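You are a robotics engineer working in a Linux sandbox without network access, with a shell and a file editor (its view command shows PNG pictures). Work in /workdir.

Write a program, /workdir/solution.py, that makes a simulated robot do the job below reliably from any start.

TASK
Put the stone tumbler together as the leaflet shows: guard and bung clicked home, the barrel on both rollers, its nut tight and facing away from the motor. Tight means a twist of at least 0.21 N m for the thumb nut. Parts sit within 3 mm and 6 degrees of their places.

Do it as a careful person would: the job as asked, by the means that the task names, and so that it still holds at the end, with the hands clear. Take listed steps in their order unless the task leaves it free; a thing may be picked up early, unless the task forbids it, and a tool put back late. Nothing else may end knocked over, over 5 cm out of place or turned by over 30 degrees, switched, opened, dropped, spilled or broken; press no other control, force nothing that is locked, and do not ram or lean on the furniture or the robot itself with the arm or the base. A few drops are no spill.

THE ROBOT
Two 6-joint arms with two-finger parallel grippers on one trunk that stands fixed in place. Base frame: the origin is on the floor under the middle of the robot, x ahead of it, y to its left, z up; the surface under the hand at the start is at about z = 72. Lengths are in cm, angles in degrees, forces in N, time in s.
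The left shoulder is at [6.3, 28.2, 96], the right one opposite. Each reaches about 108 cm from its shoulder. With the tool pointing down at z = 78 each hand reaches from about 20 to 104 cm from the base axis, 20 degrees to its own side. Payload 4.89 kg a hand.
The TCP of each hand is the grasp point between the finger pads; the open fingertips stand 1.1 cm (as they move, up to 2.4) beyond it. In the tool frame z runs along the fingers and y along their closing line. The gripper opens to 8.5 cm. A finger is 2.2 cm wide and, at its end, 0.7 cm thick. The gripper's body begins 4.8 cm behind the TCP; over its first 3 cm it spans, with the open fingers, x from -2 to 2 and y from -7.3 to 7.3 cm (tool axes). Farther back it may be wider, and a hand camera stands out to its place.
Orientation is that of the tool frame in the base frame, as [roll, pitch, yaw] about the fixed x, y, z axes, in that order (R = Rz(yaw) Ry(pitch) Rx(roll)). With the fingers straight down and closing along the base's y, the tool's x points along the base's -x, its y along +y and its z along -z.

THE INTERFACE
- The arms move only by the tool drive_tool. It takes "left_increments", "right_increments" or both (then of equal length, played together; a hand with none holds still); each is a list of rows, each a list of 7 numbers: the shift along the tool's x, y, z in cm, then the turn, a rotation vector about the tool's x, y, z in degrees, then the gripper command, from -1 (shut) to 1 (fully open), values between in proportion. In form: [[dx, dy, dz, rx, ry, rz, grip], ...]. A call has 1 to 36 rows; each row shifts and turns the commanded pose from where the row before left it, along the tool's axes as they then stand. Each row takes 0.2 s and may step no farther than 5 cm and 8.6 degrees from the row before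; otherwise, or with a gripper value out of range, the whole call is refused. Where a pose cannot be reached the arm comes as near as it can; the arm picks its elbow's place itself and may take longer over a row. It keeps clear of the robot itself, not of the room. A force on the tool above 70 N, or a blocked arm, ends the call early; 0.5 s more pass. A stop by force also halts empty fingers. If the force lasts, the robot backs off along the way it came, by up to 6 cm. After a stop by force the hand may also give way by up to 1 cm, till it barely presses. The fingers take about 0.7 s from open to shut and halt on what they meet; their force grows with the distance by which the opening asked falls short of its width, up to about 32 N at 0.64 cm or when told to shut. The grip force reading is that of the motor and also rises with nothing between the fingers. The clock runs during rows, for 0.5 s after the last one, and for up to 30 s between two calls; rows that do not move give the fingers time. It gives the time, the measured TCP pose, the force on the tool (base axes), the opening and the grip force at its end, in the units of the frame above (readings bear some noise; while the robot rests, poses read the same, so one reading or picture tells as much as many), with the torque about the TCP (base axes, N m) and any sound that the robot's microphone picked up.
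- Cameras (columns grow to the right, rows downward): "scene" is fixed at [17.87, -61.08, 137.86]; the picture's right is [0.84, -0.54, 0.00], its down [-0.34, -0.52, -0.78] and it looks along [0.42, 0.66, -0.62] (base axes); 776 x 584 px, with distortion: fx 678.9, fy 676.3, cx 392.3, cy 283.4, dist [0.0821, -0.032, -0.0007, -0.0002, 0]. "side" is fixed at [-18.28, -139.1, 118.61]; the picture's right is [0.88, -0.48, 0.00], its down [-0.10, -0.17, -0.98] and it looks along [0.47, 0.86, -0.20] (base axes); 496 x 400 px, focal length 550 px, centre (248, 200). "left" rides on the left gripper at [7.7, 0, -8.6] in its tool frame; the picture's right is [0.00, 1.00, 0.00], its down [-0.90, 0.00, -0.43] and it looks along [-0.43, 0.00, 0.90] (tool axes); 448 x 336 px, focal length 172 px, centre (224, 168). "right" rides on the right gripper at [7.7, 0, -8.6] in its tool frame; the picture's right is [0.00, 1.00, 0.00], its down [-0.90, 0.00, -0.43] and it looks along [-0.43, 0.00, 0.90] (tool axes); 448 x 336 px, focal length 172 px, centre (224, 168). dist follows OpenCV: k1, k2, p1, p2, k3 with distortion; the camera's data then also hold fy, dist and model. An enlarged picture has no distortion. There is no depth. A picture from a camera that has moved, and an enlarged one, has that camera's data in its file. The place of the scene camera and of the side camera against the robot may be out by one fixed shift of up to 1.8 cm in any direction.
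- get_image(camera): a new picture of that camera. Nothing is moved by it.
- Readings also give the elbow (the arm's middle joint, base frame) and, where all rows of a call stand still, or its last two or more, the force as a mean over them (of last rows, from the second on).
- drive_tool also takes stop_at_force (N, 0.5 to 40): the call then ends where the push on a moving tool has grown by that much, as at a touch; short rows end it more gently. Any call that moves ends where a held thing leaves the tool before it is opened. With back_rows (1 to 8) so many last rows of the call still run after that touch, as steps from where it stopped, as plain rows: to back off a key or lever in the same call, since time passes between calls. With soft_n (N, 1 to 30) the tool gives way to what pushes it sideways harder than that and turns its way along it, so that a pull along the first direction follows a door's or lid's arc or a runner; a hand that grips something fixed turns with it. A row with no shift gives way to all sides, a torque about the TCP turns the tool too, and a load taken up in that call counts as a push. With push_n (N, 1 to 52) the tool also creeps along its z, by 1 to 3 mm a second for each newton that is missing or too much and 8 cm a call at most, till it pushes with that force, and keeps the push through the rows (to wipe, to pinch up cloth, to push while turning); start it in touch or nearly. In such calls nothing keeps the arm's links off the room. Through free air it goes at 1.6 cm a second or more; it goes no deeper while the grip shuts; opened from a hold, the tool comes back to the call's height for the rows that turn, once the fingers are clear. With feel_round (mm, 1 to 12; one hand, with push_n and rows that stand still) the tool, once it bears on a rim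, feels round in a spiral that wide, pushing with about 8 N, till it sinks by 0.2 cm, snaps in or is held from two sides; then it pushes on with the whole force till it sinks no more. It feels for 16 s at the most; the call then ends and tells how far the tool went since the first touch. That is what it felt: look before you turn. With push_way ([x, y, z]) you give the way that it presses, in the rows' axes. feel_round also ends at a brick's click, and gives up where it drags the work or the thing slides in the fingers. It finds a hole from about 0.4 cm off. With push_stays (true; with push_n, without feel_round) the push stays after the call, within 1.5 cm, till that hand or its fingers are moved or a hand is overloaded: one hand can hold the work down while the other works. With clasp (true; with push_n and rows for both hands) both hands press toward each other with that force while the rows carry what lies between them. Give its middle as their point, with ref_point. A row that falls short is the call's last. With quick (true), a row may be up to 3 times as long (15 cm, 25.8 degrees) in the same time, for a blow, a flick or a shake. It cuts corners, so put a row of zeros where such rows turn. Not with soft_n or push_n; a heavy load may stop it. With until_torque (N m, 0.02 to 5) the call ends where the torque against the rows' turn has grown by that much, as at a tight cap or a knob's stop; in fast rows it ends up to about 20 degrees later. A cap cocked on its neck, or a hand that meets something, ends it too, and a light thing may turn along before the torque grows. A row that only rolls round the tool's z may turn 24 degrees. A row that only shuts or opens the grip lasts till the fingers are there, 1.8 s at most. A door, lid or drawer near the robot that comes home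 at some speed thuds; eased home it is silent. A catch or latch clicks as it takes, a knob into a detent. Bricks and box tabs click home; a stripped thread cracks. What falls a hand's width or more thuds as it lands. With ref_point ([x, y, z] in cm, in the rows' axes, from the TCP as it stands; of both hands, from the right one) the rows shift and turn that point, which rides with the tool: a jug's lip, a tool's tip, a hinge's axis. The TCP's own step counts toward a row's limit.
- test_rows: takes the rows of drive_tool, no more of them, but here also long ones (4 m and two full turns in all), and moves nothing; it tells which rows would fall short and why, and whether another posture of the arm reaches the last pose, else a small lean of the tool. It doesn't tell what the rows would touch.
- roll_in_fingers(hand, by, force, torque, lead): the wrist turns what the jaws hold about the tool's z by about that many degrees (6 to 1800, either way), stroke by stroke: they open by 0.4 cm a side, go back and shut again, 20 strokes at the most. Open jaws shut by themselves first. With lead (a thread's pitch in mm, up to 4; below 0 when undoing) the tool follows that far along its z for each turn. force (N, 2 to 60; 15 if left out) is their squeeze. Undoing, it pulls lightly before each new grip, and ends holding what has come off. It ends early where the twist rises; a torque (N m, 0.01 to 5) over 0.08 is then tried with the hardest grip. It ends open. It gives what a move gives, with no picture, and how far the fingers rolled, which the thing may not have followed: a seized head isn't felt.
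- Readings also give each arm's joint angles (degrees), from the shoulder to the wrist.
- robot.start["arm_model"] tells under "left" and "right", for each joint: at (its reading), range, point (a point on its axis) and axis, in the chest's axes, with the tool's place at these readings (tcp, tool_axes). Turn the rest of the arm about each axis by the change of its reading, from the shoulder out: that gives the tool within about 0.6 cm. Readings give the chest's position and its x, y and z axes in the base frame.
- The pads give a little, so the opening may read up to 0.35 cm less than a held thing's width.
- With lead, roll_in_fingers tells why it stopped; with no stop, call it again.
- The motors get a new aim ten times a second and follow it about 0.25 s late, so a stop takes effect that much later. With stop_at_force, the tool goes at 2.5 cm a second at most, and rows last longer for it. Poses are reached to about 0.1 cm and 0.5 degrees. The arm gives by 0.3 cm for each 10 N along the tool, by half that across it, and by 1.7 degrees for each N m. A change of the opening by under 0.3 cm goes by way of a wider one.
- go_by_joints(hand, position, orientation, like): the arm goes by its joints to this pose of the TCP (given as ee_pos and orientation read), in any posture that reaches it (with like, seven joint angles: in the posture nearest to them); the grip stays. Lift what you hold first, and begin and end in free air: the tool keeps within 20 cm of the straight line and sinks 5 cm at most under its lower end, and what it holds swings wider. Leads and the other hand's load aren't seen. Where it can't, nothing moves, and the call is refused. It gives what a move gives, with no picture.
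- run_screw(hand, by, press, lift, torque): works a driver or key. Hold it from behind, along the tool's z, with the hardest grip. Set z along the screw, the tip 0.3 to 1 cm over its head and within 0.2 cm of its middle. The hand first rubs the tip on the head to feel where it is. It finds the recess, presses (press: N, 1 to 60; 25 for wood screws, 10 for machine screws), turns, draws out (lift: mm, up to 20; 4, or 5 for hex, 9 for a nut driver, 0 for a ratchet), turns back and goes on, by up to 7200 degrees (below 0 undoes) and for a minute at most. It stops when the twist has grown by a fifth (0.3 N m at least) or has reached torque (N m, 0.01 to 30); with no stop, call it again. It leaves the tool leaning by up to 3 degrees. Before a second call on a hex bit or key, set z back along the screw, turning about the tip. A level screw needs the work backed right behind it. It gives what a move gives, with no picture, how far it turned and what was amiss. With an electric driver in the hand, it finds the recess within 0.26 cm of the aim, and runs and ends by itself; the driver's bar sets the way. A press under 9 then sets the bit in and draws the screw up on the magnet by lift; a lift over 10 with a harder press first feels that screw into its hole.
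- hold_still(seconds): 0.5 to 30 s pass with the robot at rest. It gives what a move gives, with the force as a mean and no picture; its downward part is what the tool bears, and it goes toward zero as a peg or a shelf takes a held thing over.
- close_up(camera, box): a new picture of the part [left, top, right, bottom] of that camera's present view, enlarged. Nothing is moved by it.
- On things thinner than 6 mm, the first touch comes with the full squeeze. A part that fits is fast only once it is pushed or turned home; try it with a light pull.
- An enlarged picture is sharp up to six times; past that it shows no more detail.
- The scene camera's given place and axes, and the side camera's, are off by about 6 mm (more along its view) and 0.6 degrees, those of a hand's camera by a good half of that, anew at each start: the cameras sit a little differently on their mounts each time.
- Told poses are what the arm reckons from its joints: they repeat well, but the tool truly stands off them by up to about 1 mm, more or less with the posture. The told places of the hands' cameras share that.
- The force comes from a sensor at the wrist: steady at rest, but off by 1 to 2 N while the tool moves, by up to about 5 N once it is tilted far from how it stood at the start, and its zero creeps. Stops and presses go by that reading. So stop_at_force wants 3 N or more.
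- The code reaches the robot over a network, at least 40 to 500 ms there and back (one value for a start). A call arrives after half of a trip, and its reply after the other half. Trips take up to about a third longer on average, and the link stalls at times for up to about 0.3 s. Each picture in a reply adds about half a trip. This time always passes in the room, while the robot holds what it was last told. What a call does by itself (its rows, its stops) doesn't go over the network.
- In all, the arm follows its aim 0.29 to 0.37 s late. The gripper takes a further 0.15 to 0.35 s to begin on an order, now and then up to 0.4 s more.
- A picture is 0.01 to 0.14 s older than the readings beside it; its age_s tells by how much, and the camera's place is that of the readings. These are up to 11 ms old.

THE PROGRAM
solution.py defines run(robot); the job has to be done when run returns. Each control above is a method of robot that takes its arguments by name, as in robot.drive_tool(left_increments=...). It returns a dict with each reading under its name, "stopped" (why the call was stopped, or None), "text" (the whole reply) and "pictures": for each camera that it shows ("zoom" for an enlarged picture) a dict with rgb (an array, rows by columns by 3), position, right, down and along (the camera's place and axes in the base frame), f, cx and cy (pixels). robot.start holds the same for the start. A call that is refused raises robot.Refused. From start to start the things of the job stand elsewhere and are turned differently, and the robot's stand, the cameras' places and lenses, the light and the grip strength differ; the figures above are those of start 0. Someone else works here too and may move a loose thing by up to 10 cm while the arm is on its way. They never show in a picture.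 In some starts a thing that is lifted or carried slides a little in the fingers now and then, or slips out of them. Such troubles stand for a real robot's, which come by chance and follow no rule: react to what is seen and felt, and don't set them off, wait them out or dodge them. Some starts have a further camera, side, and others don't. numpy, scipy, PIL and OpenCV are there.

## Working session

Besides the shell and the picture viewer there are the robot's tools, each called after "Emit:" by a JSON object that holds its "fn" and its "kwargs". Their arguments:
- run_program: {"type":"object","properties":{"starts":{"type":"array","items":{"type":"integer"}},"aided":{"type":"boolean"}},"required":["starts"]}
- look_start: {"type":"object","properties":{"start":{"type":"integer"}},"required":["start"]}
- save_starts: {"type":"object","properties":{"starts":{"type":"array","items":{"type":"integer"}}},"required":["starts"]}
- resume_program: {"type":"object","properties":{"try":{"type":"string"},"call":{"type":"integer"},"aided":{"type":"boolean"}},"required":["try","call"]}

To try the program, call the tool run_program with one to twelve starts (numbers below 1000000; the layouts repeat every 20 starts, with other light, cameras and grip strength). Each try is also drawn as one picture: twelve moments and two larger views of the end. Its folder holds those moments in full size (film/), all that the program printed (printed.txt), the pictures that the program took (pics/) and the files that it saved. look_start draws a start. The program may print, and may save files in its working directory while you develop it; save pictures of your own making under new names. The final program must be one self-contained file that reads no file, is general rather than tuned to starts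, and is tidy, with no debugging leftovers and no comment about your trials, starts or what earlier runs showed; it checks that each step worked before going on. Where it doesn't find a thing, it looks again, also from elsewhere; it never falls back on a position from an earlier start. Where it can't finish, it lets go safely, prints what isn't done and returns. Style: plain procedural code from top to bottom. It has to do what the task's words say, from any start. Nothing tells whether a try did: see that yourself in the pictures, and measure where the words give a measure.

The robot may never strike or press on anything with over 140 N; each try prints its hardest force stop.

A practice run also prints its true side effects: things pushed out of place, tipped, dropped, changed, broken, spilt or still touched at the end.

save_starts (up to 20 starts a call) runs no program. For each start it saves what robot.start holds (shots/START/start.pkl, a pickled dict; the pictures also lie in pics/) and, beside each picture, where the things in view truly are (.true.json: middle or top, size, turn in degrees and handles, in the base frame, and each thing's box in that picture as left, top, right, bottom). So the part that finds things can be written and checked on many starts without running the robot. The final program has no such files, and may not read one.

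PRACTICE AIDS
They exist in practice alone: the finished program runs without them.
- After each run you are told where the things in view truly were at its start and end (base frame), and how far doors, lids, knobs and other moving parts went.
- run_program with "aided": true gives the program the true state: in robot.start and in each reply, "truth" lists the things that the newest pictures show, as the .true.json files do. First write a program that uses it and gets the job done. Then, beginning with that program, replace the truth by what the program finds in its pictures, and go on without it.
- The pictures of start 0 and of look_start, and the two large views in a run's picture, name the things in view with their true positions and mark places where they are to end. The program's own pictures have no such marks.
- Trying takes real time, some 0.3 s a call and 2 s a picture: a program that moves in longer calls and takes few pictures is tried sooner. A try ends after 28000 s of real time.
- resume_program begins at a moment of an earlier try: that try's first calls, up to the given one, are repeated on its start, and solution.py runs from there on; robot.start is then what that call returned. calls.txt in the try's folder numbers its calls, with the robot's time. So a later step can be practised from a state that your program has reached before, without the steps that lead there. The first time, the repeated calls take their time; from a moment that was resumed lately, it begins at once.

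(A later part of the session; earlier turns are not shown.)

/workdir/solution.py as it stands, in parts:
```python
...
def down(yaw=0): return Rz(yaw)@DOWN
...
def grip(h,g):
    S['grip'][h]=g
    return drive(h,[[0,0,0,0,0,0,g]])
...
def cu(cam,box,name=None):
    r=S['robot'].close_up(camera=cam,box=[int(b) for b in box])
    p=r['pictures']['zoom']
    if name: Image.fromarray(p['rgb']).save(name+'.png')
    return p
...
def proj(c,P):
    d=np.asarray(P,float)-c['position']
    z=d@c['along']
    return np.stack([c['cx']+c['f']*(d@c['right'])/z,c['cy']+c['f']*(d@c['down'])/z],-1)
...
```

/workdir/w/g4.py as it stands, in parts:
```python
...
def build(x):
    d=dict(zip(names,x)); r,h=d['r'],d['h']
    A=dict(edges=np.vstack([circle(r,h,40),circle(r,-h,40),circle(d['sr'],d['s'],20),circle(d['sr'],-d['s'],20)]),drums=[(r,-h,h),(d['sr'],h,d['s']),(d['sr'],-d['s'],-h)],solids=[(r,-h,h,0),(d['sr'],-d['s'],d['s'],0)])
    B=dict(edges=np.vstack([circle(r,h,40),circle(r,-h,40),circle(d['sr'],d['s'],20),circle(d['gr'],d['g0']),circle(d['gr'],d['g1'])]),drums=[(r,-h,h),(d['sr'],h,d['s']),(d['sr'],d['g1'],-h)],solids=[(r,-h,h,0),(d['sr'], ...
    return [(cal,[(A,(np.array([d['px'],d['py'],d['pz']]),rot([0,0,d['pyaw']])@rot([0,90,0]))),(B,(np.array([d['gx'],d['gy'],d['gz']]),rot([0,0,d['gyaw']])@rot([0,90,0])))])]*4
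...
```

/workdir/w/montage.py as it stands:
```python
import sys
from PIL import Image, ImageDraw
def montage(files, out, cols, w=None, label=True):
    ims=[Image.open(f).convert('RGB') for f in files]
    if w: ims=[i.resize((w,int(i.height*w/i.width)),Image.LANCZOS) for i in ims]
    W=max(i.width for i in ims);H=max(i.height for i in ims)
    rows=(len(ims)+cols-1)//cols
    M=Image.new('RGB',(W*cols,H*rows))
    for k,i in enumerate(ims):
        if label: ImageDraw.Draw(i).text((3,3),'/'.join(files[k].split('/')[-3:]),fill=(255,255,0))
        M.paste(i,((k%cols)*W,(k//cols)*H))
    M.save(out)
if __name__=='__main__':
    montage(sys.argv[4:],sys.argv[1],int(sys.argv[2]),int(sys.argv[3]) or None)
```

View /workdir/w/m1.png

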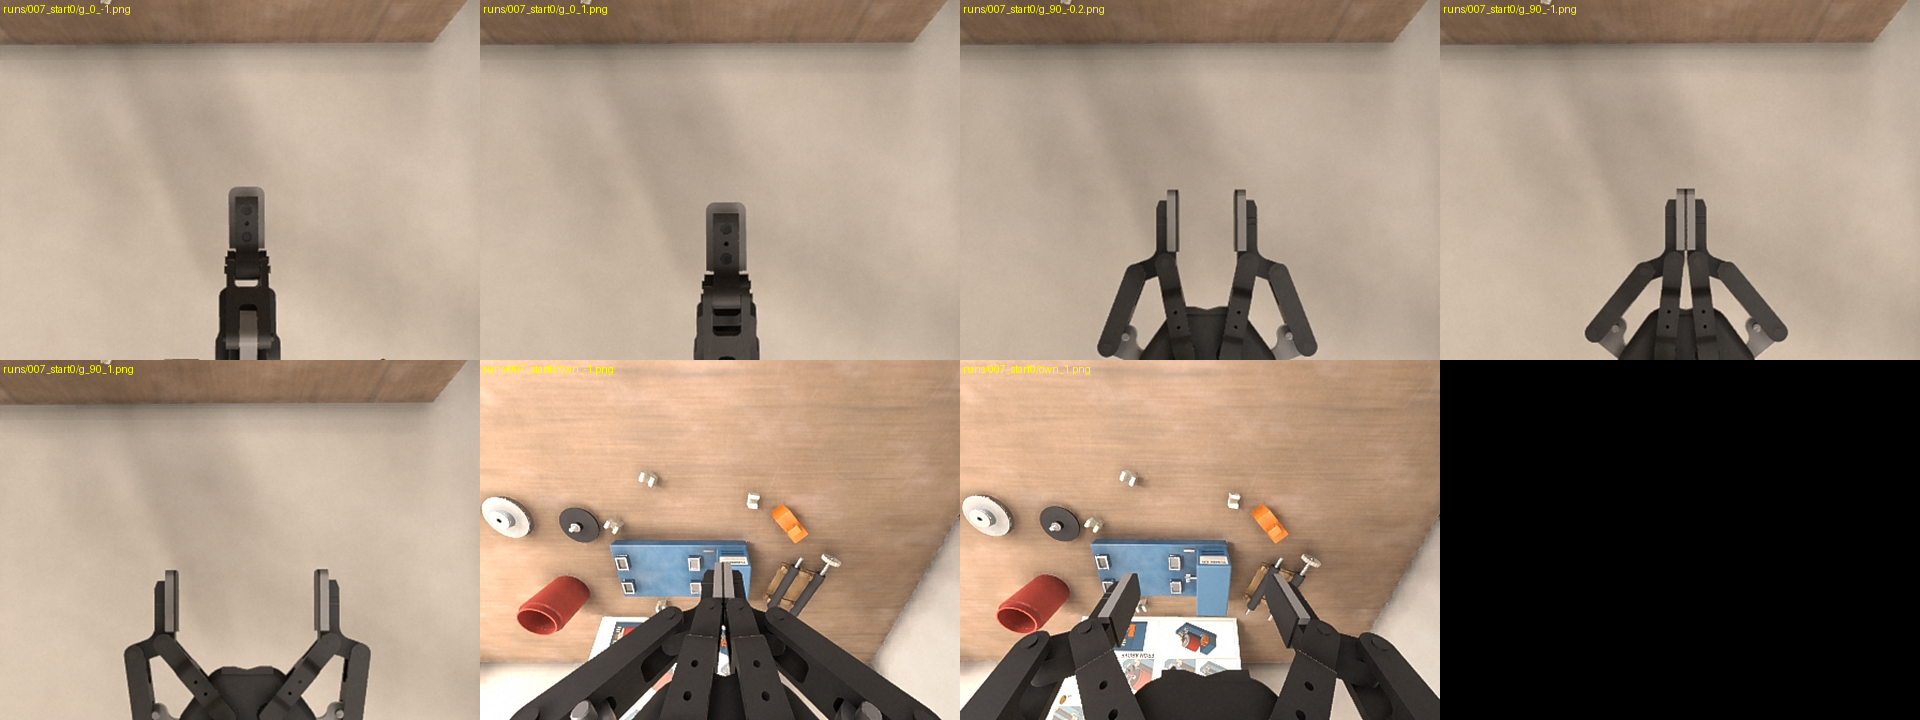

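```bash
mkdir -p /workdir/w/src && cd /workdir
cat > w/src/a_base.py <<'EOF'
"""Builds the stone tumbler in the leaflet's order: blocks, rollers, guard, barrel, bung, lid, nut.

Lengths are in cm and angles in degrees. A pose is a pair (position, rotation matrix).
Parts are found by colour and measured by fitting their edges in the hand cameras' pictures.
"""
import warnings

import cv2
import numpy as np
from scipy.spatial.transform import Rotation

HANDS = ("left", "right")
UP = np.array([0.0, 0.0, 1.0])
EYE = np.eye(3)
DOWN = np.diag([-1.0, 1.0, -1.0])   # fingers down, camera on the robot's side

state = {}                          # the robot, its last readings and all that has been measured


class Trouble(Exception):
    """A step that cannot be finished."""


# ---------------------------------------------------------------- poses

def vec(*values):
    return np.array(values, float)


def turn(x=0.0, y=0.0, z=0.0):
    """The rotation matrix of a rotation vector."""
    return Rotation.from_rotvec([x, y, z], degrees=True).as_matrix()


def turn_between(first, second):
    """The rotation vector from one orientation to another, in the axes of the first."""
    return Rotation.from_matrix(first.T @ second).as_rotvec(degrees=True)


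def compose(outer, inner):
    return outer[0] + outer[1] @ inner[0], outer[1] @ inner[1]


def inverse(pose):
    return -pose[1].T @ pose[0], pose[1].T


def shifted(pose, by):
    return pose[0] + by, pose[1]


def heading(direction):
    return np.degrees(np.arctan2(direction[1], direction[0]))


def wrapped(angle, period=360.0):
    return (angle + period / 2) % period - period / 2


def angle_between(a, b):
    return np.degrees(np.arctan2(np.linalg.norm(np.cross(a, b)), a @ b))
EOF
cat > w/src/b_shapes.py <<'EOF'


# ---------------------------------------------------------------- shapes
# A shape has solids, which hide and block things, and edges, which show in pictures.
# A solid is a box (x0, x1, y0, y1, z0, z1) or a drum about z (radius, z0, z1).
# An edge is a set of rows (point, direction).

def line(a, b, count=10):
    a, b = vec(*a), vec(*b)
    steps = np.linspace(0.12, 0.88, count)[:, None]
    return np.hstack([a + steps * (b - a), np.tile((b - a) / np.linalg.norm(b - a), (count, 1))])


def loop(corners, count=10):
    return np.vstack([line(a, b, count) for a, b in zip(corners, corners[1:] + corners[:1])])


def rectangle(x0, x1, y0, y1, z, count=10):
    return loop([(x0, y0, z), (x1, y0, z), (x1, y1, z), (x0, y1, z)], count)


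def uprights(x0, x1, y0, y1, z0, z1, count=10):
    return np.vstack([line((x, y, z0), (x, y, z1), count) for x in (x0, x1) for y in (y0, y1)])


def circle(radius, z, count=60):
    a = np.linspace(0, 2 * np.pi, count, endpoint=False)
    c, s = np.cos(a), np.sin(a)
    return np.c_[radius * c, radius * s, np.full(count, z), -s, c, np.zeros(count)]


def shape(solids, edges, outlines=()):
    """Outlines are the drums whose sides count as edges."""
    return {"solids": solids, "edges": np.vstack(edges), "outlines": outlines}


# The frame's axes: from the middle of its underside, x across it and y toward the motor.
SOCKETS = [(3.2, 3.25), (-3.2, 3.25), (3.2, -11.75), (-3.2, -11.75)]
RIM_Z, SOCKET_FLOOR_Z, DECK_Z = 4.3, 3.6, 3.0
ROLLER_Y, ROLLER_Z = -4.25, 5.5
BARREL_Y, BARREL_Z = 0.75, 10.1

FRAME = shape(
    [(-7, 7, -14.25, 14.25, 0, DECK_Z), (-6, 6, 8, 14, DECK_Z, 9.5)],
    [rectangle(x - a, x + a, y - b, y + b, RIM_Z, count)
     for x, y in SOCKETS for a, b, count in ((1.545, 1.145, 12), (1.26, 0.87, 5))])

BLOCK_PROFILE = [(-1.2, 0), (1.2, 0), (1.2, 2.65), (0.65, 2.65), (0.46, 2.3), (0.46, 1.53),
                 (-0.46, 1.53), (-0.46, 2.3), (-0.65, 2.65), (-1.2, 2.65)]
BLOCK = shape(
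    [(-1.2, 1.2, -0.8, 0.8, 0, 1.53), (0.46, 1.2, -0.8, 0.8, 0, 2.3), (-1.2, -0.46, -0.8, 0.8, 0, 2.3),
     (0.65, 1.2, -0.8, 0.8, 0, 2.65), (-1.2, -0.65, -0.8, 0.8, 0, 2.65)],
    [line((a[0], y, a[1]), (b[0], y, b[1]), 2 + int(6 * np.hypot(a[0] - b[0], a[1] - b[1])))
     for y in (-0.8, 0.8) for a, b in zip(BLOCK_PROFILE, BLOCK_PROFILE[1:] + BLOCK_PROFILE[:1])]
    + [line((x, -0.8, z), (x, 0.8, z)) for x, z in BLOCK_PROFILE if z != 2.3])

# The guard is open toward +y; its wall at -y has a slot for the shaft.
GUARD = shape(
    [(-3.1, 3.1, -1.45, 1.45, 4.7, 4.95), (-3.1, -2.85, -1.45, 1.45, 0, 4.95), (2.85, 3.1, -1.45, 1.45, 0, 4.95),
     (-3.1, 3.1, -1.45, -1.15, 0, 4.95), (-0.8, 0.8, -1.31, 0.79, 4.95, 6.5)],
    [rectangle(-3.1, 3.1, -1.45, 1.45, 4.95, 14), uprights(-3.1, 3.1, -1.45, 1.45, 0, 4.95),
     rectangle(-0.8, 0.8, -1.31, 0.79, 6.5, 7),
     line((-3.1, -1.45, 0), (-1.4, -1.45, 0), 5), line((-0.22, -1.45, 0), (3.1, -1.45, 0), 8)]
    + [line((x, -1.45, 0), (x, 1.45, 0), 8) for x in (-3.1, 3.1)]
    + [line((x, -1.45, 0), (x, -1.45, 3.2), 8) for x in (-1.4, -0.22)])

ROLLER_EDGES = [circle(1.09, 6.41, 30), circle(1.09, -6.41, 30), circle(0.38, -8.78, 12)]
PLAIN = shape([(1.1, -6.4, 6.4), (0.4, -8.8, 8.8)], ROLLER_EDGES + [circle(0.38, 8.78, 12)],
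              [(1.09, -6.4, 6.4), (0.39, -8.8, -6.4), (0.39, 6.4, 8.8)])
GEARED = shape([(1.1, -6.4, 6.4), (0.4, -8.8, 11), (1.8, 10, 10.8)],
               ROLLER_EDGES + [circle(1.8, 10, 24), circle(1.8, 10.8, 24)],
               [(1.09, -6.4, 6.4), (0.39, -8.8, -6.4), (0.39, 6.4, 10)])

BARREL = shape([(4.49, 0, 8.78), (3.89, 8.78, 10)],
               [circle(4.49, 0), circle(4.49, 8.78), circle(3.89, 10), circle(3.6, 10)],
               [(4.49, 0, 8.78), (3.89, 8.78, 10)])
BUNG = shape([(3.42, 0, 0.8), (3.88, 0.8, 1.1), (0.9, 1.1, 2.17), (0.4, 2.17, 3.5)],
             [circle(3.88, 0.8), circle(3.88, 1.1, 90), circle(0.9, 2.17, 30)], [(0.38, 2.3, 3.5)])
LID = shape([(4.245, 0, 1.2), (1.78, 1.2, 2.5)],
            [circle(4.245, 0), circle(4.245, 1.2, 90), circle(1.78, 2.5, 40), circle(0.46, 2.5, 24)],
            [(1.78, 1.2, 2.5)])
NUT = shape([(1.44, 0, 1.58)], [circle(1.44, 0, 41), circle(1.44, 1.58, 61), circle(0.445, 1.58, 30)],
            [(1.48, 0, 1.58)])


def fingertip(opening):
    """How far the fingertips stand beyond the TCP at an opening."""
    return np.sqrt(5.75 ** 2 - (opening / 2 - 0.55) ** 2) - 3.3


def finger_solids(opening):
    """Pads, their backs, knuckles and links, in the tool's axes."""
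    w, tip = opening / 2, fingertip(opening)
    one = [(-1.1, 1.1, w, w + 0.7, tip - 3.8, tip), (-0.8, 0.8, w, w + 1.35, tip - 3.8, tip - 0.6),
           (-1.4, 1.4, w, w + 2.4, tip - 4.6, tip - 3.8), (-1.5, 1.5, w, w + 3.4, tip - 6, tip - 4.4),
           (-2, 2, 0, 5 + 0.6 * w, tip - 8, tip - 6), (-2, 2, 0, 6.4 + 0.3 * w, tip - 11.5, tip - 8)]
    return one + [(x0, x1, -y1, -y0, z0, z1) for x0, x1, y0, y1, z0, z1 in one]


def hidden(solids, points, eye):
    """Which of the points the solids hide from the eye."""
    margin = 0.03
    ray = eye - points
    ray = np.where(abs(ray) < 1e-9, 1e-9, ray)
    covered = np.zeros(len(points), bool)
    for solid in solids:
        if len(solid) == 6:
            a = (vec(*solid[0::2]) + margin - points) / ray
            b = (vec(*solid[1::2]) - margin - points) / ray
            enter, leave = np.minimum(a, b).max(1), np.maximum(a, b).min(1)
        else:
            radius, z0, z1 = solid
            a, b = (z0 + margin - points[:, 2]) / ray[:, 2], (z1 - margin - points[:, 2]) / ray[:, 2]
            pace = (ray[:, :2] ** 2).sum(1)
            nearest = -(points[:, :2] * ray[:, :2]).sum(1) / pace
            miss = ((points[:, :2] + nearest[:, None] * ray[:, :2]) ** 2).sum(1)
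            half = np.sqrt(np.maximum((radius - margin) ** 2 - miss, 0) / pace)
            enter = np.maximum(np.minimum(a, b), nearest - half)
            leave = np.minimum(np.maximum(a, b), nearest + half)
        covered |= np.maximum(enter, 0) < np.minimum(leave, 1)
    return covered


def distance_to(solids, points):
    """Each point's distance from the nearest solid, below zero inside."""
    nearest = np.full(len(points), np.inf)
    for solid in solids:
        if len(solid) == 6:
            gaps = np.maximum(vec(*solid[0::2]) - points, points - vec(*solid[1::2]))
        else:
            gaps = np.c_[np.hypot(points[:, 0], points[:, 1]) - solid[0],
                         np.maximum(solid[1] - points[:, 2], points[:, 2] - solid[2])]
        nearest = np.minimum(nearest, np.linalg.norm(np.maximum(gaps, 0), axis=1) + np.minimum(gaps.max(1), 0))
    return nearest


def local(pose, points):
    return (points - pose[0]) @ pose[1]
EOF
cat > w/src/c_motion.py <<'EOF'


# ---------------------------------------------------------------- moving the arms

def tool(hand):
    readings = state["readings"]
    return (vec(*readings[hand + "_ee_pos"]),
            Rotation.from_euler("xyz", readings[hand + "_orientation"], degrees=True).as_matrix())


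def opening(hand):
    return state["readings"][hand + "_grip_width"]


def force(hand):
    return vec(*state["readings"][hand + "_contact_force"])


def drive(rows, **options):
    """Plays rows of six numbers, given by hand, with each hand's present grip. Tells why it stopped."""
    for first in range(0, max(map(len, rows.values())), 36):
        increments = {hand + "_increments": [[*map(float, row), state["grip"][hand]] for row in some[first:first + 36]]
                      for hand, some in rows.items()}
        state["readings"] = state["robot"].drive_tool(**increments, **options)
        if state["readings"]["stopped"]:
            break
    return state["readings"]["stopped"]


def still(count):
    return [np.zeros(6)] * count


def rows_through(poses, pace=4.0, spin=8.0):
    """Rows along straight lines through the poses, starting and ending softly."""
    rows = []
    for (p0, r0), (p1, r1) in zip(poses, poses[1:]):
        rotation = turn_between(r0, r1)
        count = max(1, int(np.ceil(max(np.linalg.norm(p1 - p0) / pace, np.linalg.norm(rotation) / spin))))
        shares = np.ones(count) if count < 2 else np.r_[0.35, 0.65, np.ones(count - 2), 0.65, 0.35]
        for share in shares / count:
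            rows.append(np.r_[r0.T @ (p1 - p0) * share, rotation * share])
            r0 = r0 @ turn(*rotation * share)
    return rows


def move(hand, *poses, pace=4.0, exact=False):
    """Moves through the poses and settles at the last; with exact, corrects what is left over."""
    for _ in range(4 if exact else 2):
        stopped = drive({hand: rows_through([tool(hand), *poses], pace) + still(2)})
        if stopped:
            raise Trouble(f"the {hand} arm was stopped: {stopped}")
        poses = poses[-1:]
        off = np.linalg.norm(tool(hand)[0] - poses[0][0])
        askew = np.linalg.norm(turn_between(tool(hand)[1], poses[0][1]))
        if off < (0.035 if exact else 0.25) and askew < (0.25 if exact else 1.0):
            break
    if off > 1.5:
        raise Trouble(f"the {hand} arm cannot reach {np.round(poses[0][0], 1)}")


def set_opening(hand, width):
    state["grip"][hand] = float(np.clip(width / 4.25 - 1, -1, 1))
    drive({hand: still(1)})
    drive({hand: still(2)})


def arm_bearing(hand, position):
    """The heading of the arm's plane when the hand points down at a position."""
    span = position[:2] - state["base"][hand]
    aside = np.degrees(np.arcsin(min(1.0, 13.0 / np.linalg.norm(span))))
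    return heading(span) + (aside if hand == "left" else -aside)


def wrist_roll(hand, pose):
    """How far the wrist is turned from the middle of its range at a pose with the fingers about down."""
    return wrapped(heading(pose[1][:, 1]) - 90 - arm_bearing(hand, pose[0]))


def reaches(hand, pose):
    wrist = pose[0] - 24.2 * pose[1][:, 2]
    out = np.sqrt(max(np.sum((wrist[:2] - state["base"][hand]) ** 2) - 13.0 ** 2, 0)) - 10
    return 15 < np.hypot(out, wrist[2] - state["shoulder_z"]) < 79 and abs(wrist_roll(hand, pose)) < 168


def travel(hand, pose, height, exact=False):
    """Goes up to a height, across and down to a pose, rolling the wrist the way that its range allows."""
    start = tool(hand)
    first = vec(*start[0][:2], max(start[0][2], height)), start[1]
    last = vec(*pose[0][:2], max(pose[0][2], height)), pose[1]
    way = [first, last, pose]
    rolls = wrist_roll(hand, first), wrist_roll(hand, last)
    if abs(rolls[0] - rolls[1]) > 120:
        middle = (first[0] + last[0]) / 2
        way.insert(1, (middle, turn(z=np.mean(rolls) + arm_bearing(hand, middle)) @ DOWN))
    move(hand, *way, exact=exact)
EOF
cat > w/src/d_vision.py <<'EOF'


# ---------------------------------------------------------------- pictures

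def as_view(hand, picture):
    axes = Rotation.from_matrix(np.array([picture["right"], picture["down"], picture["along"]]).T).as_matrix()
    tones = cv2.GaussianBlur(np.sqrt(picture["rgb"].astype(np.float32) / 255), (0, 0), 0.9)
    return {"hand": hand, "rgb": picture["rgb"], "tones": tones, "told": (vec(*picture["position"]), axes),
            "f": picture["f"], "centre": vec(picture["cx"], picture["cy"]) - 0.5,
            "tool": tool(hand), "opening": opening(hand)}


def camera(view):
    """The camera's pose, with the measured error of its mount."""
    return compose(view["told"], state["mount_error"][view["hand"]])


def project(view, points):
    seen = local(camera(view), points)
    return view["centre"] + view["f"] * seen[..., :2] / np.maximum(seen[..., 2:], 0.1)


def onto_plane(view, pixels, z):
    eye, axes = camera(view)
    rays = np.c_[(pixels - view["centre"]) / view["f"], np.ones(len(pixels))] @ axes.T
    return eye + rays * (z - eye[2]) / np.minimum(rays[:, 2:], -1e-3)


def look(hand, centre, radius):
    """An enlarged picture of a ball round a point."""
    wide = dict(state["wide_view"][hand], told=compose(tool(hand), state["mount"][hand]))
    height, width = wide["rgb"].shape[:2]
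    around = np.vstack([EYE, -EYE]) @ camera(wide)[1].T
    pixels = project(wide, centre + radius * around)
    low, high = pixels.min(0), pixels.max(0)
    zoom = np.clip(min(vec(width, height) / (high - low)), 1.05, 6.0)
    half = vec(width, height) / zoom / 2
    middle = np.clip((low + high) / 2, half, vec(width, height) - half)
    box = [int(round(value)) for value in (*(middle - half), *(middle + half))]
    return as_view(hand, state["robot"].close_up(camera=hand, box=box)["pictures"]["zoom"])


def viewpoint(hand, target, distance, rotation, aside=0.0):
    """The tool pose that has the target at a distance, so many degrees from the camera's axis, away from the fingers."""
    eye, axes = state["mount"][hand]
    return target - rotation @ (eye + distance * axes @ turn(x=aside)[:, 2]), rotation


def visible_edges(form, pose, view, others=()):
    """The edge points that a view shows: their places, pixels and normals in the picture."""
    eye = camera(view)[0]
    own_eye = local(pose, eye)
    edges = [form["edges"]]
    for radius, z0, z1 in form["outlines"]:
        spread = np.arccos(min(1.0, radius / max(np.hypot(*own_eye[:2]), 1e-6)))
        for a in np.arctan2(own_eye[1], own_eye[0]) + vec(-spread, spread)[:2 if spread > 0.5 else 0]:
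            x, y = radius * np.cos(a), radius * np.sin(a)
            edges.append(line((x, y, z0), (x, y, z1), 6 + int(2 * (z1 - z0))))
    edges = np.vstack(edges)
    points = pose[0] + edges[:, :3] @ pose[1].T
    pixels = project(view, points)
    along = project(view, points + 0.01 * edges[:, 3:] @ pose[1].T) - pixels
    length = np.linalg.norm(along, axis=1)
    height, width = view["rgb"].shape[:2]
    shown = (pixels > 3).all(1) & (pixels < (width - 4, height - 4)).all(1) & (length > 0.25 * np.median(length))
    for solids, where in [(form["solids"], pose), (finger_solids(view["opening"]), view["tool"]), *others]:
        shown &= ~hidden(solids, local(where, points), local(where, eye))
    return points[shown], pixels[shown], along[shown][:, ::-1] * (1, -1) / length[shown, None]


def pixels_per_cm(view, point):
    return view["f"] / max(local(camera(view), point)[2], 1.0)


def sample(image, pixels):
    pixels = pixels.astype(np.float32)
    return cv2.remap(image, pixels[..., 0], pixels[..., 1], cv2.INTER_LINEAR, borderMode=cv2.BORDER_REPLICATE)


def edge_offsets(view, pixels, normals, reach):
    """How far along its normal the picture's edge lies from each pixel, and how clear it is (0 to 1)."""
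    steps = np.arange(-reach - 1, reach + 1.01, 0.5)
    across = pixels[:, None] + steps[None, :, None] * normals[:, None]
    sideways = (normals[:, ::-1] * (1, -1))[:, None]
    profile = sum(sample(view["tones"], across + k * sideways) for k in (-2, -1, 0, 1, 2)) / 5
    slope = np.linalg.norm(profile[:, 2:] - profile[:, :-2], axis=2)
    before, here, after = slope[:, :-2], slope[:, 1:-1], slope[:, 2:]
    steps = steps[2:-2]
    merit = np.minimum(here, 0.08) * np.exp(-0.5 * (steps / (0.6 * reach)) ** 2) * ((here >= before) & (here > after))
    best = np.arange(len(pixels)), merit.argmax(1)
    bend = np.minimum(before[best] - 2 * here[best] + after[best], -1e-9)
    offsets = steps[best[1]] + np.clip(0.25 * (before[best] - after[best]) / bend, -0.5, 0.5)
    return offsets, np.clip((here[best] - 0.008) / 0.025, 0, 1) * (merit[best] > 0)


def search(form, position, rotations, shifts, view, step, others=()):
    """Of all rotations and shifts, the pose whose edges agree best with the picture's, and its score."""
    dx, dy = (cv2.Sobel(view["tones"], cv2.CV_32F, *order, scale=1 / 8) for order in ((1, 0), (0, 1)))
    xx, yy, xy = (dx * dx).sum(2), (dy * dy).sum(2), (dx * dy).sum(2)
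    field = np.dstack([xx - yy, 2 * xy]) / (xx + yy + 0.025 ** 2)[..., None]
    field = cv2.GaussianBlur(field, (0, 0), max(0.5, 0.5 * step * pixels_per_cm(view, position)))
    best = (position, rotations[0]), -1.0
    for rotation in rotations:
        points, _, normals = visible_edges(form, (position, rotation), view, others)
        if len(points) < 12:
            continue
        wanted = np.c_[normals[:, 0] ** 2 - normals[:, 1] ** 2, 2 * normals[:, 0] * normals[:, 1]]
        scores = (sample(field, project(view, points[None] + shifts[:, None])) * wanted).sum(2).mean(1)
        if scores.max() > best[1]:
            best = (position + shifts[scores.argmax()], rotation), float(scores.max())
    return best


def grid(step, *spans):
    """Shifts on a grid; each span is the vector out to which it goes, both ways."""
    shifts = np.zeros((1, 3))
    for span in spans:
        count = int(np.ceil(np.linalg.norm(span) / step))
        shifts = (shifts[:, None] + np.linspace(-1, 1, 2 * count + 1)[None, :, None] * span).reshape(-1, 3)
    return shifts


def fit(form, pose, views, leeway, axes=EYE, reach=0.25, others=(), mount_leeway=None):
    """Fits a shape's edges to the pictures. Gives the pose and the share of edge points that agree.

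    leeway is how far the pose is expected to be off: three shifts and three turns, in the given axes.
    With mount_leeway the error of the camera's mount is fitted too.
    """
    hand = views[0]["hand"]
    stiffness = 1 / np.maximum(np.r_[leeway, mount_leeway or np.zeros(6)], 1e-6) ** 2
    total, agreeing = np.zeros(12), 0.0
    for narrowing in (1, 1, 0.7, 0.5, 0.5, 0.35, 0.35, 0.35):
        slopes, gaps, weights, scales = [], [], [], []
        for view in views:
            points, pixels, normals = visible_edges(form, pose, view, others)
            if len(points) == 0:
                continue
            eye, lens = camera(view)
            seen = (points - eye) @ lens
            zoom = view["f"] / seen[:, 2]
            offsets, clear = edge_offsets(view, pixels, normals, max(2.5, reach * narrowing * np.median(zoom)))
            pull = np.c_[normals, -(normals * seen[:, :2]).sum(1) / seen[:, 2]]
            world = pull @ lens.T
            slopes.append(np.c_[world @ axes, np.radians(np.cross(points - pose[0], world)) @ axes,
                                -pull, -np.radians(np.cross(seen, pull))])
            gaps.append(offsets / zoom)
            weights.append(clear)
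            scales.append(np.maximum(0.25 * reach * narrowing, 0.7 / zoom))
        if sum(map(len, gaps)) < 12:
            return pose, 0.0
        slopes, gaps, weights, scales = map(np.concatenate, (slopes, gaps, weights, scales))
        change = np.zeros(12)
        for _ in range(5):
            trust = weights / (1 + ((gaps - slopes @ change) / scales) ** 2) / (5 * scales) ** 2
            change = np.linalg.solve(slopes.T @ (slopes * trust[:, None]) + np.diag(stiffness),
                                     slopes.T @ (trust * gaps) - stiffness * total)
        total += change
        pose = pose[0] + axes @ change[:3], turn(*axes @ change[3:6]) @ pose[1]
        if mount_leeway:
            state["mount_error"][hand] = compose(state["mount_error"][hand], (change[6:9], turn(*change[9:])))
        agreeing = np.mean((weights > 0.3) & (abs(gaps - slopes @ change) < np.maximum(0.045, 1.5 * scales)))
    return pose, float(agreeing)


def begin(robot):
    start = robot.start
    chest = vec(*start["chest position"])
    state.update(robot=robot, readings=start, grip={hand: 1.0 for hand in HANDS}, shoulder_z=chest[2],
                 base={hand: (chest + start["arm_model"][hand]["point"][0])[:2] for hand in HANDS},
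                 mount_error={hand: (np.zeros(3), EYE) for hand in HANDS})
    state["wide_view"] = {hand: as_view(hand, start["pictures"][hand]) for hand in HANDS}
    state["mount"] = {hand: compose(inverse(tool(hand)), state["wide_view"][hand]["told"]) for hand in HANDS}
EOF
cat > w/e1.py <<'EOF'

import pickle
def run(robot):
    begin(robot)
    D=dict(truth=robot.start['truth'],mount=state['mount'],survey=[],cal={'left':[],'right':[]},near=[])
    def keep(v): return {k:x for k,x in v.items() if k!='tones'}
    def upd():
        for t in state['readings'].get('truth',[]):
            if not any(t['name']==u['name'] and t.get('centre')==u.get('centre') for u in D['truth']): D['truth'].append(t)
    for hand,sts in (('right',((44,-30),(76,-30))),('left',((44,0),(76,0),(76,30),(44,30)))):
        for x,y in sts:
            move(hand,(vec(x,y,116),DOWN))
            r=robot.close_up(camera=hand,box=[100,4,348,190])
            D['survey'].append(keep(as_view(hand,r['pictures']['zoom'])))
            for t in r.get('truth',[]):
                if not any(t['name']==u['name'] and t.get('centre')==u.get('centre') for u in D['truth']): D['truth'].append(t)
        if hand=='right': move(hand,(vec(45,-45,110),DOWN))
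    f=[t for t in D['truth'] if t['name']=='tumbler frame'][0]['centre']
    O=vec(f[0],f[1],72)
    for hand in ('left','right'):
        end=O+[0,-11.75,4.3]; mid=O+[0,-4.25,4.3]
        for tgt,rad,dist,R,aside in ((mid,10.5,28,turn(y=10)@DOWN,10),(end,5.5,17,DOWN,10),(end,5.5,17,turn(z=90)@DOWN,10),(end,5.5,17,turn(z=-90)@DOWN,10),(end,5.5,22,turn(z=-60)@turn(y=30)@DOWN,5),(end,5.5,24,turn(z=40)@turn(y=-28)@DOWN,10)):
            p=viewpoint(hand,tgt,dist,R,aside)
            print(hand,np.round(p[0]-O,1),reaches(hand,p))
            travel(hand,p,88)
            D['cal'][hand].append(keep(look(hand,tgt,rad)))
        for t in D['truth']:
            c=vec(*t.get('centre',[0,0,0]))
            if t['name'] in ('bearing block','gear guard','roller cradle') and hand=='left' and c[1]>-15 or t['name'] in ('tumbler barrel','barrel lid','rubber bung','thumb nut') and hand=='right':
                if t['name']=='bearing block' and sum(n[0]['name']==t['name'] for n in D['near'])>=2: continue
                p=viewpoint(hand,c,27,DOWN,12)
                travel(hand,p,90)
                D['near'].append((t,keep(look(hand,c,14)),keep(look(hand,c,max(t['size'])*(1.15 if 'cradle' in t['name'] else .75)+.5))))
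        travel(hand,(vec(45,45 if hand=='left' else -45,105),DOWN),100)
    pickle.dump(D,open('data.pkl','wb'))
EOF
cat w/src/[a-d]_*.py w/e1.py > solution.py
```

```text
(no output)
```

Emit:
{"fn": "run_program", "kwargs": {"starts": [21,22,23,24], "aided": true}}

```text
start 21: the program crashed; ended at 18 s after 9 calls; force stops 0; side effects: none; picture: runs/008_start21/film.png
truly, at the start (base frame, cm): bearing block middle [37.6, 13.7, 73.4], turned 71.0 degrees; bearing block middle [60.5, -17.8, 73.4], turned 135.0 degrees; bearing block middle [31.1, 15.7, 73.4], turned -168.0 degrees; bearing block middle [28.0, -2.0, 73.4], turned -109.0 degrees; geared roller middle [59.3, 40.4, 74.5], turned -111.0 degrees; plain roller middle [58.1, 34.0, 74.5], turned -111.0 degrees; tumbler barrel middle [29.3, -21.6, 77.0], turned -172.0 degrees; barrel lid middle [53.4, -32.0, 73.2], turned -114.0 degrees; gear guard middle [69.4, 13.4, 75.3], turned -179.0 degrees; rubber bung middle [41.3, -22.8, 73.7], turned 87.0 degrees; thumb nut middle [57.1, -12.8, 72.8], turned 143.0 degrees; roller cradle middle [59.3, 37.1, 73.2], turned -111.0 degrees; tumbler frame middle [56.5, 6.3, 76.7], turned -90.0 degrees; leaflet middle [82.9, 4.0, 85.3], turned -90.0 degrees
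truly, at the end (base frame, cm): bearing block middle [37.6, 13.7, 73.4], turned 71.0 degrees; bearing block middle [60.5, -17.8, 73.4], turned 135.0 degrees; bearing block middle [31.1, 15.7, 73.4], turned -168.0 degrees; bearing block middle [28.0, -2.0, 73.4], turned -109.0 degrees; geared roller middle [59.3, 40.4, 74.5], turned -111.0 degrees; plain roller middle [58.1, 34.0, 74.5], turned -111.0 degrees; tumbler barrel middle [29.3, -21.6, 77.0], turned -172.0 degrees; barrel lid middle [53.4, -32.0, 73.2], turned -114.0 degrees; gear guard middle [69.4, 13.4, 75.3], turned -179.0 degrees; rubber bung middle [41.3, -22.8, 73.7], turned 87.0 degrees; thumb nut middle [57.1, -12.8, 72.8], turned 143.0 degrees; leaflet middle [82.9, 4.0, 85.3], turned -90.0 degrees; marble sample middle [46.5, -60.0, 72.8], turned -95.0 degrees; marble sample middle [39.0, -60.0, 72.8], turned -86.0 degrees; marble sample middle [54.0, -60.0, 72.8], turned -87.0 degrees
Traceback (most recent call last):
  File "solution.py", line 479, in run
    move(hand,(vec(x,y,116),DOWN))
    ~~~~^^^^^^^^^^^^^^^^^^^^^^^^^^
  File "solution.py", line 258, in move
    raise Trouble(f"the {hand} arm cannot reach {np.round(poses[0][0], 1)}")
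<run_path>.Trouble: the left arm cannot reach [ 76.   0. 116.]

start 22: the program crashed; ended at 19 s after 9 calls; force stops 0; side effects: none; picture: runs/008_start22/film.png
truly, at the start (base frame, cm): bearing block middle [78.7, 23.3, 73.4], turned 95.0 degrees; bearing block middle [44.8, 13.6, 73.4], turned -73.0 degrees; bearing block middle [58.3, -11.0, 73.4], turned -24.0 degrees; bearing block middle [55.2, -1.0, 73.4], turned -62.0 degrees; geared roller middle [61.5, 39.4, 74.5], turned -104.0 degrees; plain roller middle [60.9, 32.9, 74.5], turned -104.0 degrees; tumbler barrel middle [85.4, -26.8, 77.0], turned 172.0 degrees; barrel lid middle [69.9, -19.3, 73.2], turned -114.0 degrees; gear guard middle [48.0, -0.7, 75.3], turned -166.0 degrees; rubber bung middle [51.5, -30.1, 73.7], turned -114.0 degrees; thumb nut middle [68.3, -38.2, 72.8], turned 87.0 degrees; tumbler frame middle [66.5, 6.3, 76.7], turned -90.0 degrees; roller cradle middle [61.7, 36.1, 73.2], turned -104.0 degrees
truly, at the end (base frame, cm): bearing block middle [78.7, 23.3, 73.4], turned 95.0 degrees; bearing block middle [44.8, 13.6, 73.4], turned -73.0 degrees; bearing block middle [58.3, -11.0, 73.4], turned -24.0 degrees; bearing block middle [55.2, -1.0, 73.4], turned -62.0 degrees; geared roller middle [61.5, 39.4, 74.5], turned -104.0 degrees; plain roller middle [60.9, 32.9, 74.5], turned -104.0 degrees; tumbler barrel middle [85.4, -26.8, 77.0], turned 172.0 degrees; barrel lid middle [69.9, -19.3, 73.2], turned -114.0 degrees; gear guard middle [48.0, -0.7, 75.3], turned -166.0 degrees; rubber bung middle [51.5, -30.1, 73.7], turned -114.0 degrees; thumb nut middle [68.3, -38.2, 72.8], turned 87.0 degrees; leaflet middle [92.2, 2.5, 85.3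], turned -89.0 degrees; marble sample middle [49.0, -60.0, 72.8], turned -86.0 degrees; marble sample middle [56.5, -60.0, 72.8], turned -95.0 degrees; tumbler frame middle [66.5, 6.3, 76.7], turned -90.0 degrees; marble sample middle [64.0, -60.0, 72.8], turned -87.0 degrees
truly, parts that move: sample mailer left inner wall turns from 90 (shut) to 0 (open) degrees: 0 at the start, 0 to 0 on the way, 0 at the end
Traceback (most recent call last):
  File "solution.py", line 479, in run
    move(hand,(vec(x,y,116),DOWN))
    ~~~~^^^^^^^^^^^^^^^^^^^^^^^^^^
  File "solution.py", line 258, in move
    raise Trouble(f"the {hand} arm cannot reach {np.round(poses[0][0], 1)}")
<run_path>.Trouble: the left arm cannot reach [ 76.   0. 116.]

start 23: the program crashed; ended at 21 s after 9 calls; force stops 0; side effects: none; picture: runs/008_start23/film.png
truly, at the start (base frame, cm): bearing block middle [38.6, -2.2, 73.4], turned -71.0 degrees; bearing block middle [44.5, -14.8, 73.4], turned -105.0 degrees; bearing block middle [44.9, -1.2, 73.4], turned -153.0 degrees; bearing block middle [50.3, 10.4, 73.4], turned -83.0 degrees; geared roller middle [65.4, 27.3, 74.5], turned -101.0 degrees; plain roller middle [65.3, 20.8, 74.5], turned -101.0 degrees; tumbler barrel middle [67.5, -21.2, 77.0], turned 78.0 degrees; barrel lid middle [53.0, -41.1, 73.2], turned 37.0 degrees; gear guard middle [66.1, 36.6, 75.3], turned 153.0 degrees; rubber bung middle [55.2, -20.1, 73.7], turned -146.0 degrees; thumb nut middle [50.0, -10.4, 72.8], turned 129.0 degrees; roller cradle middle [65.9, 24.0, 73.2], turned -101.0 degrees; leaflet middle [84.2, -9.3, 85.3], turned -91.0 degrees; tumbler frame middle [61.5, 1.3, 76.7], turned -90.0 degrees
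truly, at the end (base frame, cm): bearing block middle [38.6, -2.2, 73.4], turned -71.0 degrees; bearing block middle [44.5, -14.8, 73.4], turned -105.0 degrees; bearing block middle [44.9, -1.2, 73.4], turned -153.0 degrees; bearing block middle [50.3, 10.4, 73.4], turned -83.0 degrees; geared roller middle [65.4, 27.3, 74.5], turned -101.0 degrees; plain roller middle [65.3, 20.8, 74.5], turned -101.0 degrees; tumbler barrel middle [67.5, -21.2, 77.0], turned 78.0 degrees; barrel lid middle [53.0, -41.1, 73.2], turned 37.0 degrees; gear guard middle [66.1, 36.6, 75.3], turned 153.0 degrees; rubber bung middle [55.2, -20.1, 73.7], turned -146.0 degrees; thumb nut middle [50.0, -10.4, 72.8], turned 129.0 degrees; leaflet middle [84.2, -9.3, 85.3], turned -91.0 degrees; marble sample middle [44.0, -65.0, 72.8], turned -86.0 degrees; tumbler frame middle [61.5, 1.3, 76.7], turned -90.0 degrees; marble sample middle [51.5, -65.0, 72.8], turned -95.0 degrees; marble sample middle [59.0, -65.0, 72.8], turned -87.0 degrees
Traceback (most recent call last):
  File "solution.py", line 479, in run
    move(hand,(vec(x,y,116),DOWN))
    ~~~~^^^^^^^^^^^^^^^^^^^^^^^^^^
  File "solution.py", line 258, in move
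    raise Trouble(f"the {hand} arm cannot reach {np.round(poses[0][0], 1)}")
<run_path>.Trouble: the left arm cannot reach [ 76.   0. 116.]

start 24: the program crashed; ended at 18 s after 9 calls; force stops 0; side effects: none; picture: runs/008_start24/film.png
truly, at the start (base frame, cm): bearing block middle [48.3, -6.6, 73.4], turned -166.0 degrees; bearing block middle [38.1, 16.1, 73.4], turned -61.0 degrees; bearing block middle [33.2, 30.5, 73.4], turned 163.0 degrees; bearing block middle [26.9, -16.5, 73.4], turned -79.0 degrees; geared roller middle [42.9, 42.5, 74.5], turned -65.0 degrees; plain roller middle [46.6, 37.1, 74.5], turned -65.0 degrees; tumbler barrel middle [58.4, -14.0, 77.0], turned -100.0 degrees; barrel lid middle [49.8, -27.8, 73.2], turned 147.0 degrees; gear guard middle [32.3, 20.5, 75.3], turned 4.0 degrees; rubber bung middle [40.4, -12.3, 73.7], turned -178.0 degrees; thumb nut middle [73.9, -23.6, 72.8], turned 31.0 degrees; roller cradle middle [45.2, 40.1, 73.2], turned -65.0 degrees; tumbler frame middle [56.5, 11.3, 76.7], turned -90.0 degrees; leaflet middle [82.7, 2.6, 85.3], turned -89.0 degrees
truly, at the end (base frame, cm): bearing block middle [48.3, -6.6, 73.4], turned -166.0 degrees; bearing block middle [38.1, 16.1, 73.4], turned -61.0 degrees; bearing block middle [33.2, 30.5, 73.4], turned 163.0 degrees; bearing block middle [26.9, -16.5, 73.4], turned -79.0 degrees; geared roller middle [42.9, 42.5, 74.5], turned -65.0 degrees; plain roller middle [46.6, 37.1, 74.5], turned -65.0 degrees; tumbler barrel middle [58.4, -14.0, 77.0], turned -100.0 degrees; barrel lid middle [49.8, -27.8, 73.2], turned 147.0 degrees; gear guard middle [32.3, 20.5, 75.3], turned 4.0 degrees; rubber bung middle [40.4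, -12.3, 73.7], turned -178.0 degrees; thumb nut middle [73.9, -23.6, 72.8], turned 31.0 degrees; leaflet middle [82.7, 2.6, 85.3], turned -89.0 degrees; marble sample middle [46.5, -55.0, 72.8], turned -95.0 degrees; marble sample middle [39.0, -55.0, 72.8], turned -86.0 degrees; marble sample middle [54.0, -55.0, 72.8], turned -87.0 degrees; sample mailer left inner wall middle [29.5, -63.3, 72.1], turned to 0.0 degrees (shut 90.0, open 0.0)
truly, parts that move: sample mailer left inner wall turns from 90 (shut) to 0 (open) degrees: 0 at the start, 0 to 0 on the way, 0 at the end
Traceback (most recent call last):
  File "solution.py", line 479, in run
    move(hand,(vec(x,y,116),DOWN))
    ~~~~^^^^^^^^^^^^^^^^^^^^^^^^^^
  File "solution.py", line 258, in move
    raise Trouble(f"the {hand} arm cannot reach {np.round(poses[0][0], 1)}")
<run_path>.Trouble: the left arm cannot reach [ 76.   0. 116.]
```

```bash
ls /workdir/runs
```

```text
002_start0
003_start1
004_start0
005_start0
006_start1
007_start0
008_start21
008_start22
008_start23
008_start24
```

```bash
cd /workdir && sed -i 's/((44,-30),(76,-30))/((44,-30),(72,-30))/; s/((44,0),(76,0),(76,30),(44,30))/((44,0),(70,2),(72,30),(44,30))/; s/move(hand,(vec(x,y,116),DOWN))/move(hand,(vec(x,y,114 if x<50 else 110),DOWN if x<50 else turn(y=-8)@DOWN))/' w/e1.py && cat w/src/[a-d]_*.py w/e1.py > solution.py
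```

```text
(no output)
```

Emit:
{"fn": "run_program", "kwargs": {"starts": [21], "aided": true}}

```text
start 21: the program ran to its end; ended at 114 s after 63 calls; force stops 0; side effects: none; picture: runs/009_start21/film.png
truly, at the start (base frame, cm): bearing block middle [37.6, 13.7, 73.4], turned 71.0 degrees; bearing block middle [60.5, -17.8, 73.4], turned 135.0 degrees; bearing block middle [31.1, 15.7, 73.4], turned -168.0 degrees; bearing block middle [28.0, -2.0, 73.4], turned -109.0 degrees; geared roller middle [59.3, 40.4, 74.5], turned -111.0 degrees; plain roller middle [58.1, 34.0, 74.5], turned -111.0 degrees; tumbler barrel middle [29.3, -21.6, 77.0], turned -172.0 degrees; barrel lid middle [53.4, -32.0, 73.2], turned -114.0 degrees; gear guard middle [69.4, 13.4, 75.3], turned -179.0 degrees; rubber bung middle [41.3, -22.8, 73.7], turned 87.0 degrees; thumb nut middle [57.1, -12.8, 72.8], turned 143.0 degrees; roller cradle middle [59.3, 37.1, 73.2], turned -111.0 degrees; tumbler frame middle [56.5, 6.3, 76.7], turned -90.0 degrees; leaflet middle [82.9, 4.0, 85.3], turned -90.0 degrees
truly, at the end (base frame, cm): bearing block middle [37.6, 13.7, 73.4], turned 71.0 degrees; bearing block middle [60.5, -17.8, 73.4], turned 135.0 degrees; bearing block middle [31.1, 15.7, 73.4], turned -168.0 degrees; bearing block middle [28.0, -2.0, 73.4], turned -109.0 degrees; geared roller middle [59.3, 40.4, 74.5], turned -111.0 degrees; plain roller middle [58.1, 34.0, 74.5], turned -111.0 degrees; tumbler barrel middle [29.3, -21.6, 77.0], turned -172.0 degrees; barrel lid middle [53.4, -32.0, 73.2], turned -114.0 degrees; gear guard middle [69.4, 13.4, 75.3], turned -179.0 degrees; rubber bung middle [41.3, -22.8, 73.7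], turned 87.0 degrees; thumb nut middle [57.1, -12.8, 72.8], turned 143.0 degrees; marble sample middle [46.5, -60.0, 72.8], turned -95.0 degrees; marble sample middle [39.0, -60.0, 72.8], turned -86.0 degrees; roller cradle middle [59.3, 37.1, 73.2], turned -111.0 degrees; marble sample middle [54.0, -60.0, 72.8], turned -87.0 degrees; sample mailer left inner wall middle [29.5, -68.3, 72.1], turned to 0.0 degrees (shut 90.0, open 0.0)
truly, parts that move: sample mailer left inner wall turns from 90 (shut) to 0 (open) degrees: 0 at the start, 0 to 0 on the way, 0 at the end
left [ 3.3 -4.3 22.3] True
left [  3.1 -11.8  12. ] True
left [ 0.  -8.7 12. ] True
left [ -0.  -14.8  12. ] True
left [  2.9 -16.9  14.7] True
left [ -4.4 -15.5  17.6] True
right [ 3.3 -4.2 22.3] True
right [  3.  -11.7  12. ] True
right [-0.  -8.7 12. ] True
right [  0.  -14.8  12. ] True
right [  3.  -16.8  14.7] True
right [ -4.5 -15.4  17.6] True
```

```bash
cd /workdir; python3 w/montage.py w/m1.png 6 320 runs/009_start21/pics/*zoom.png
```

```text
(no output)
```

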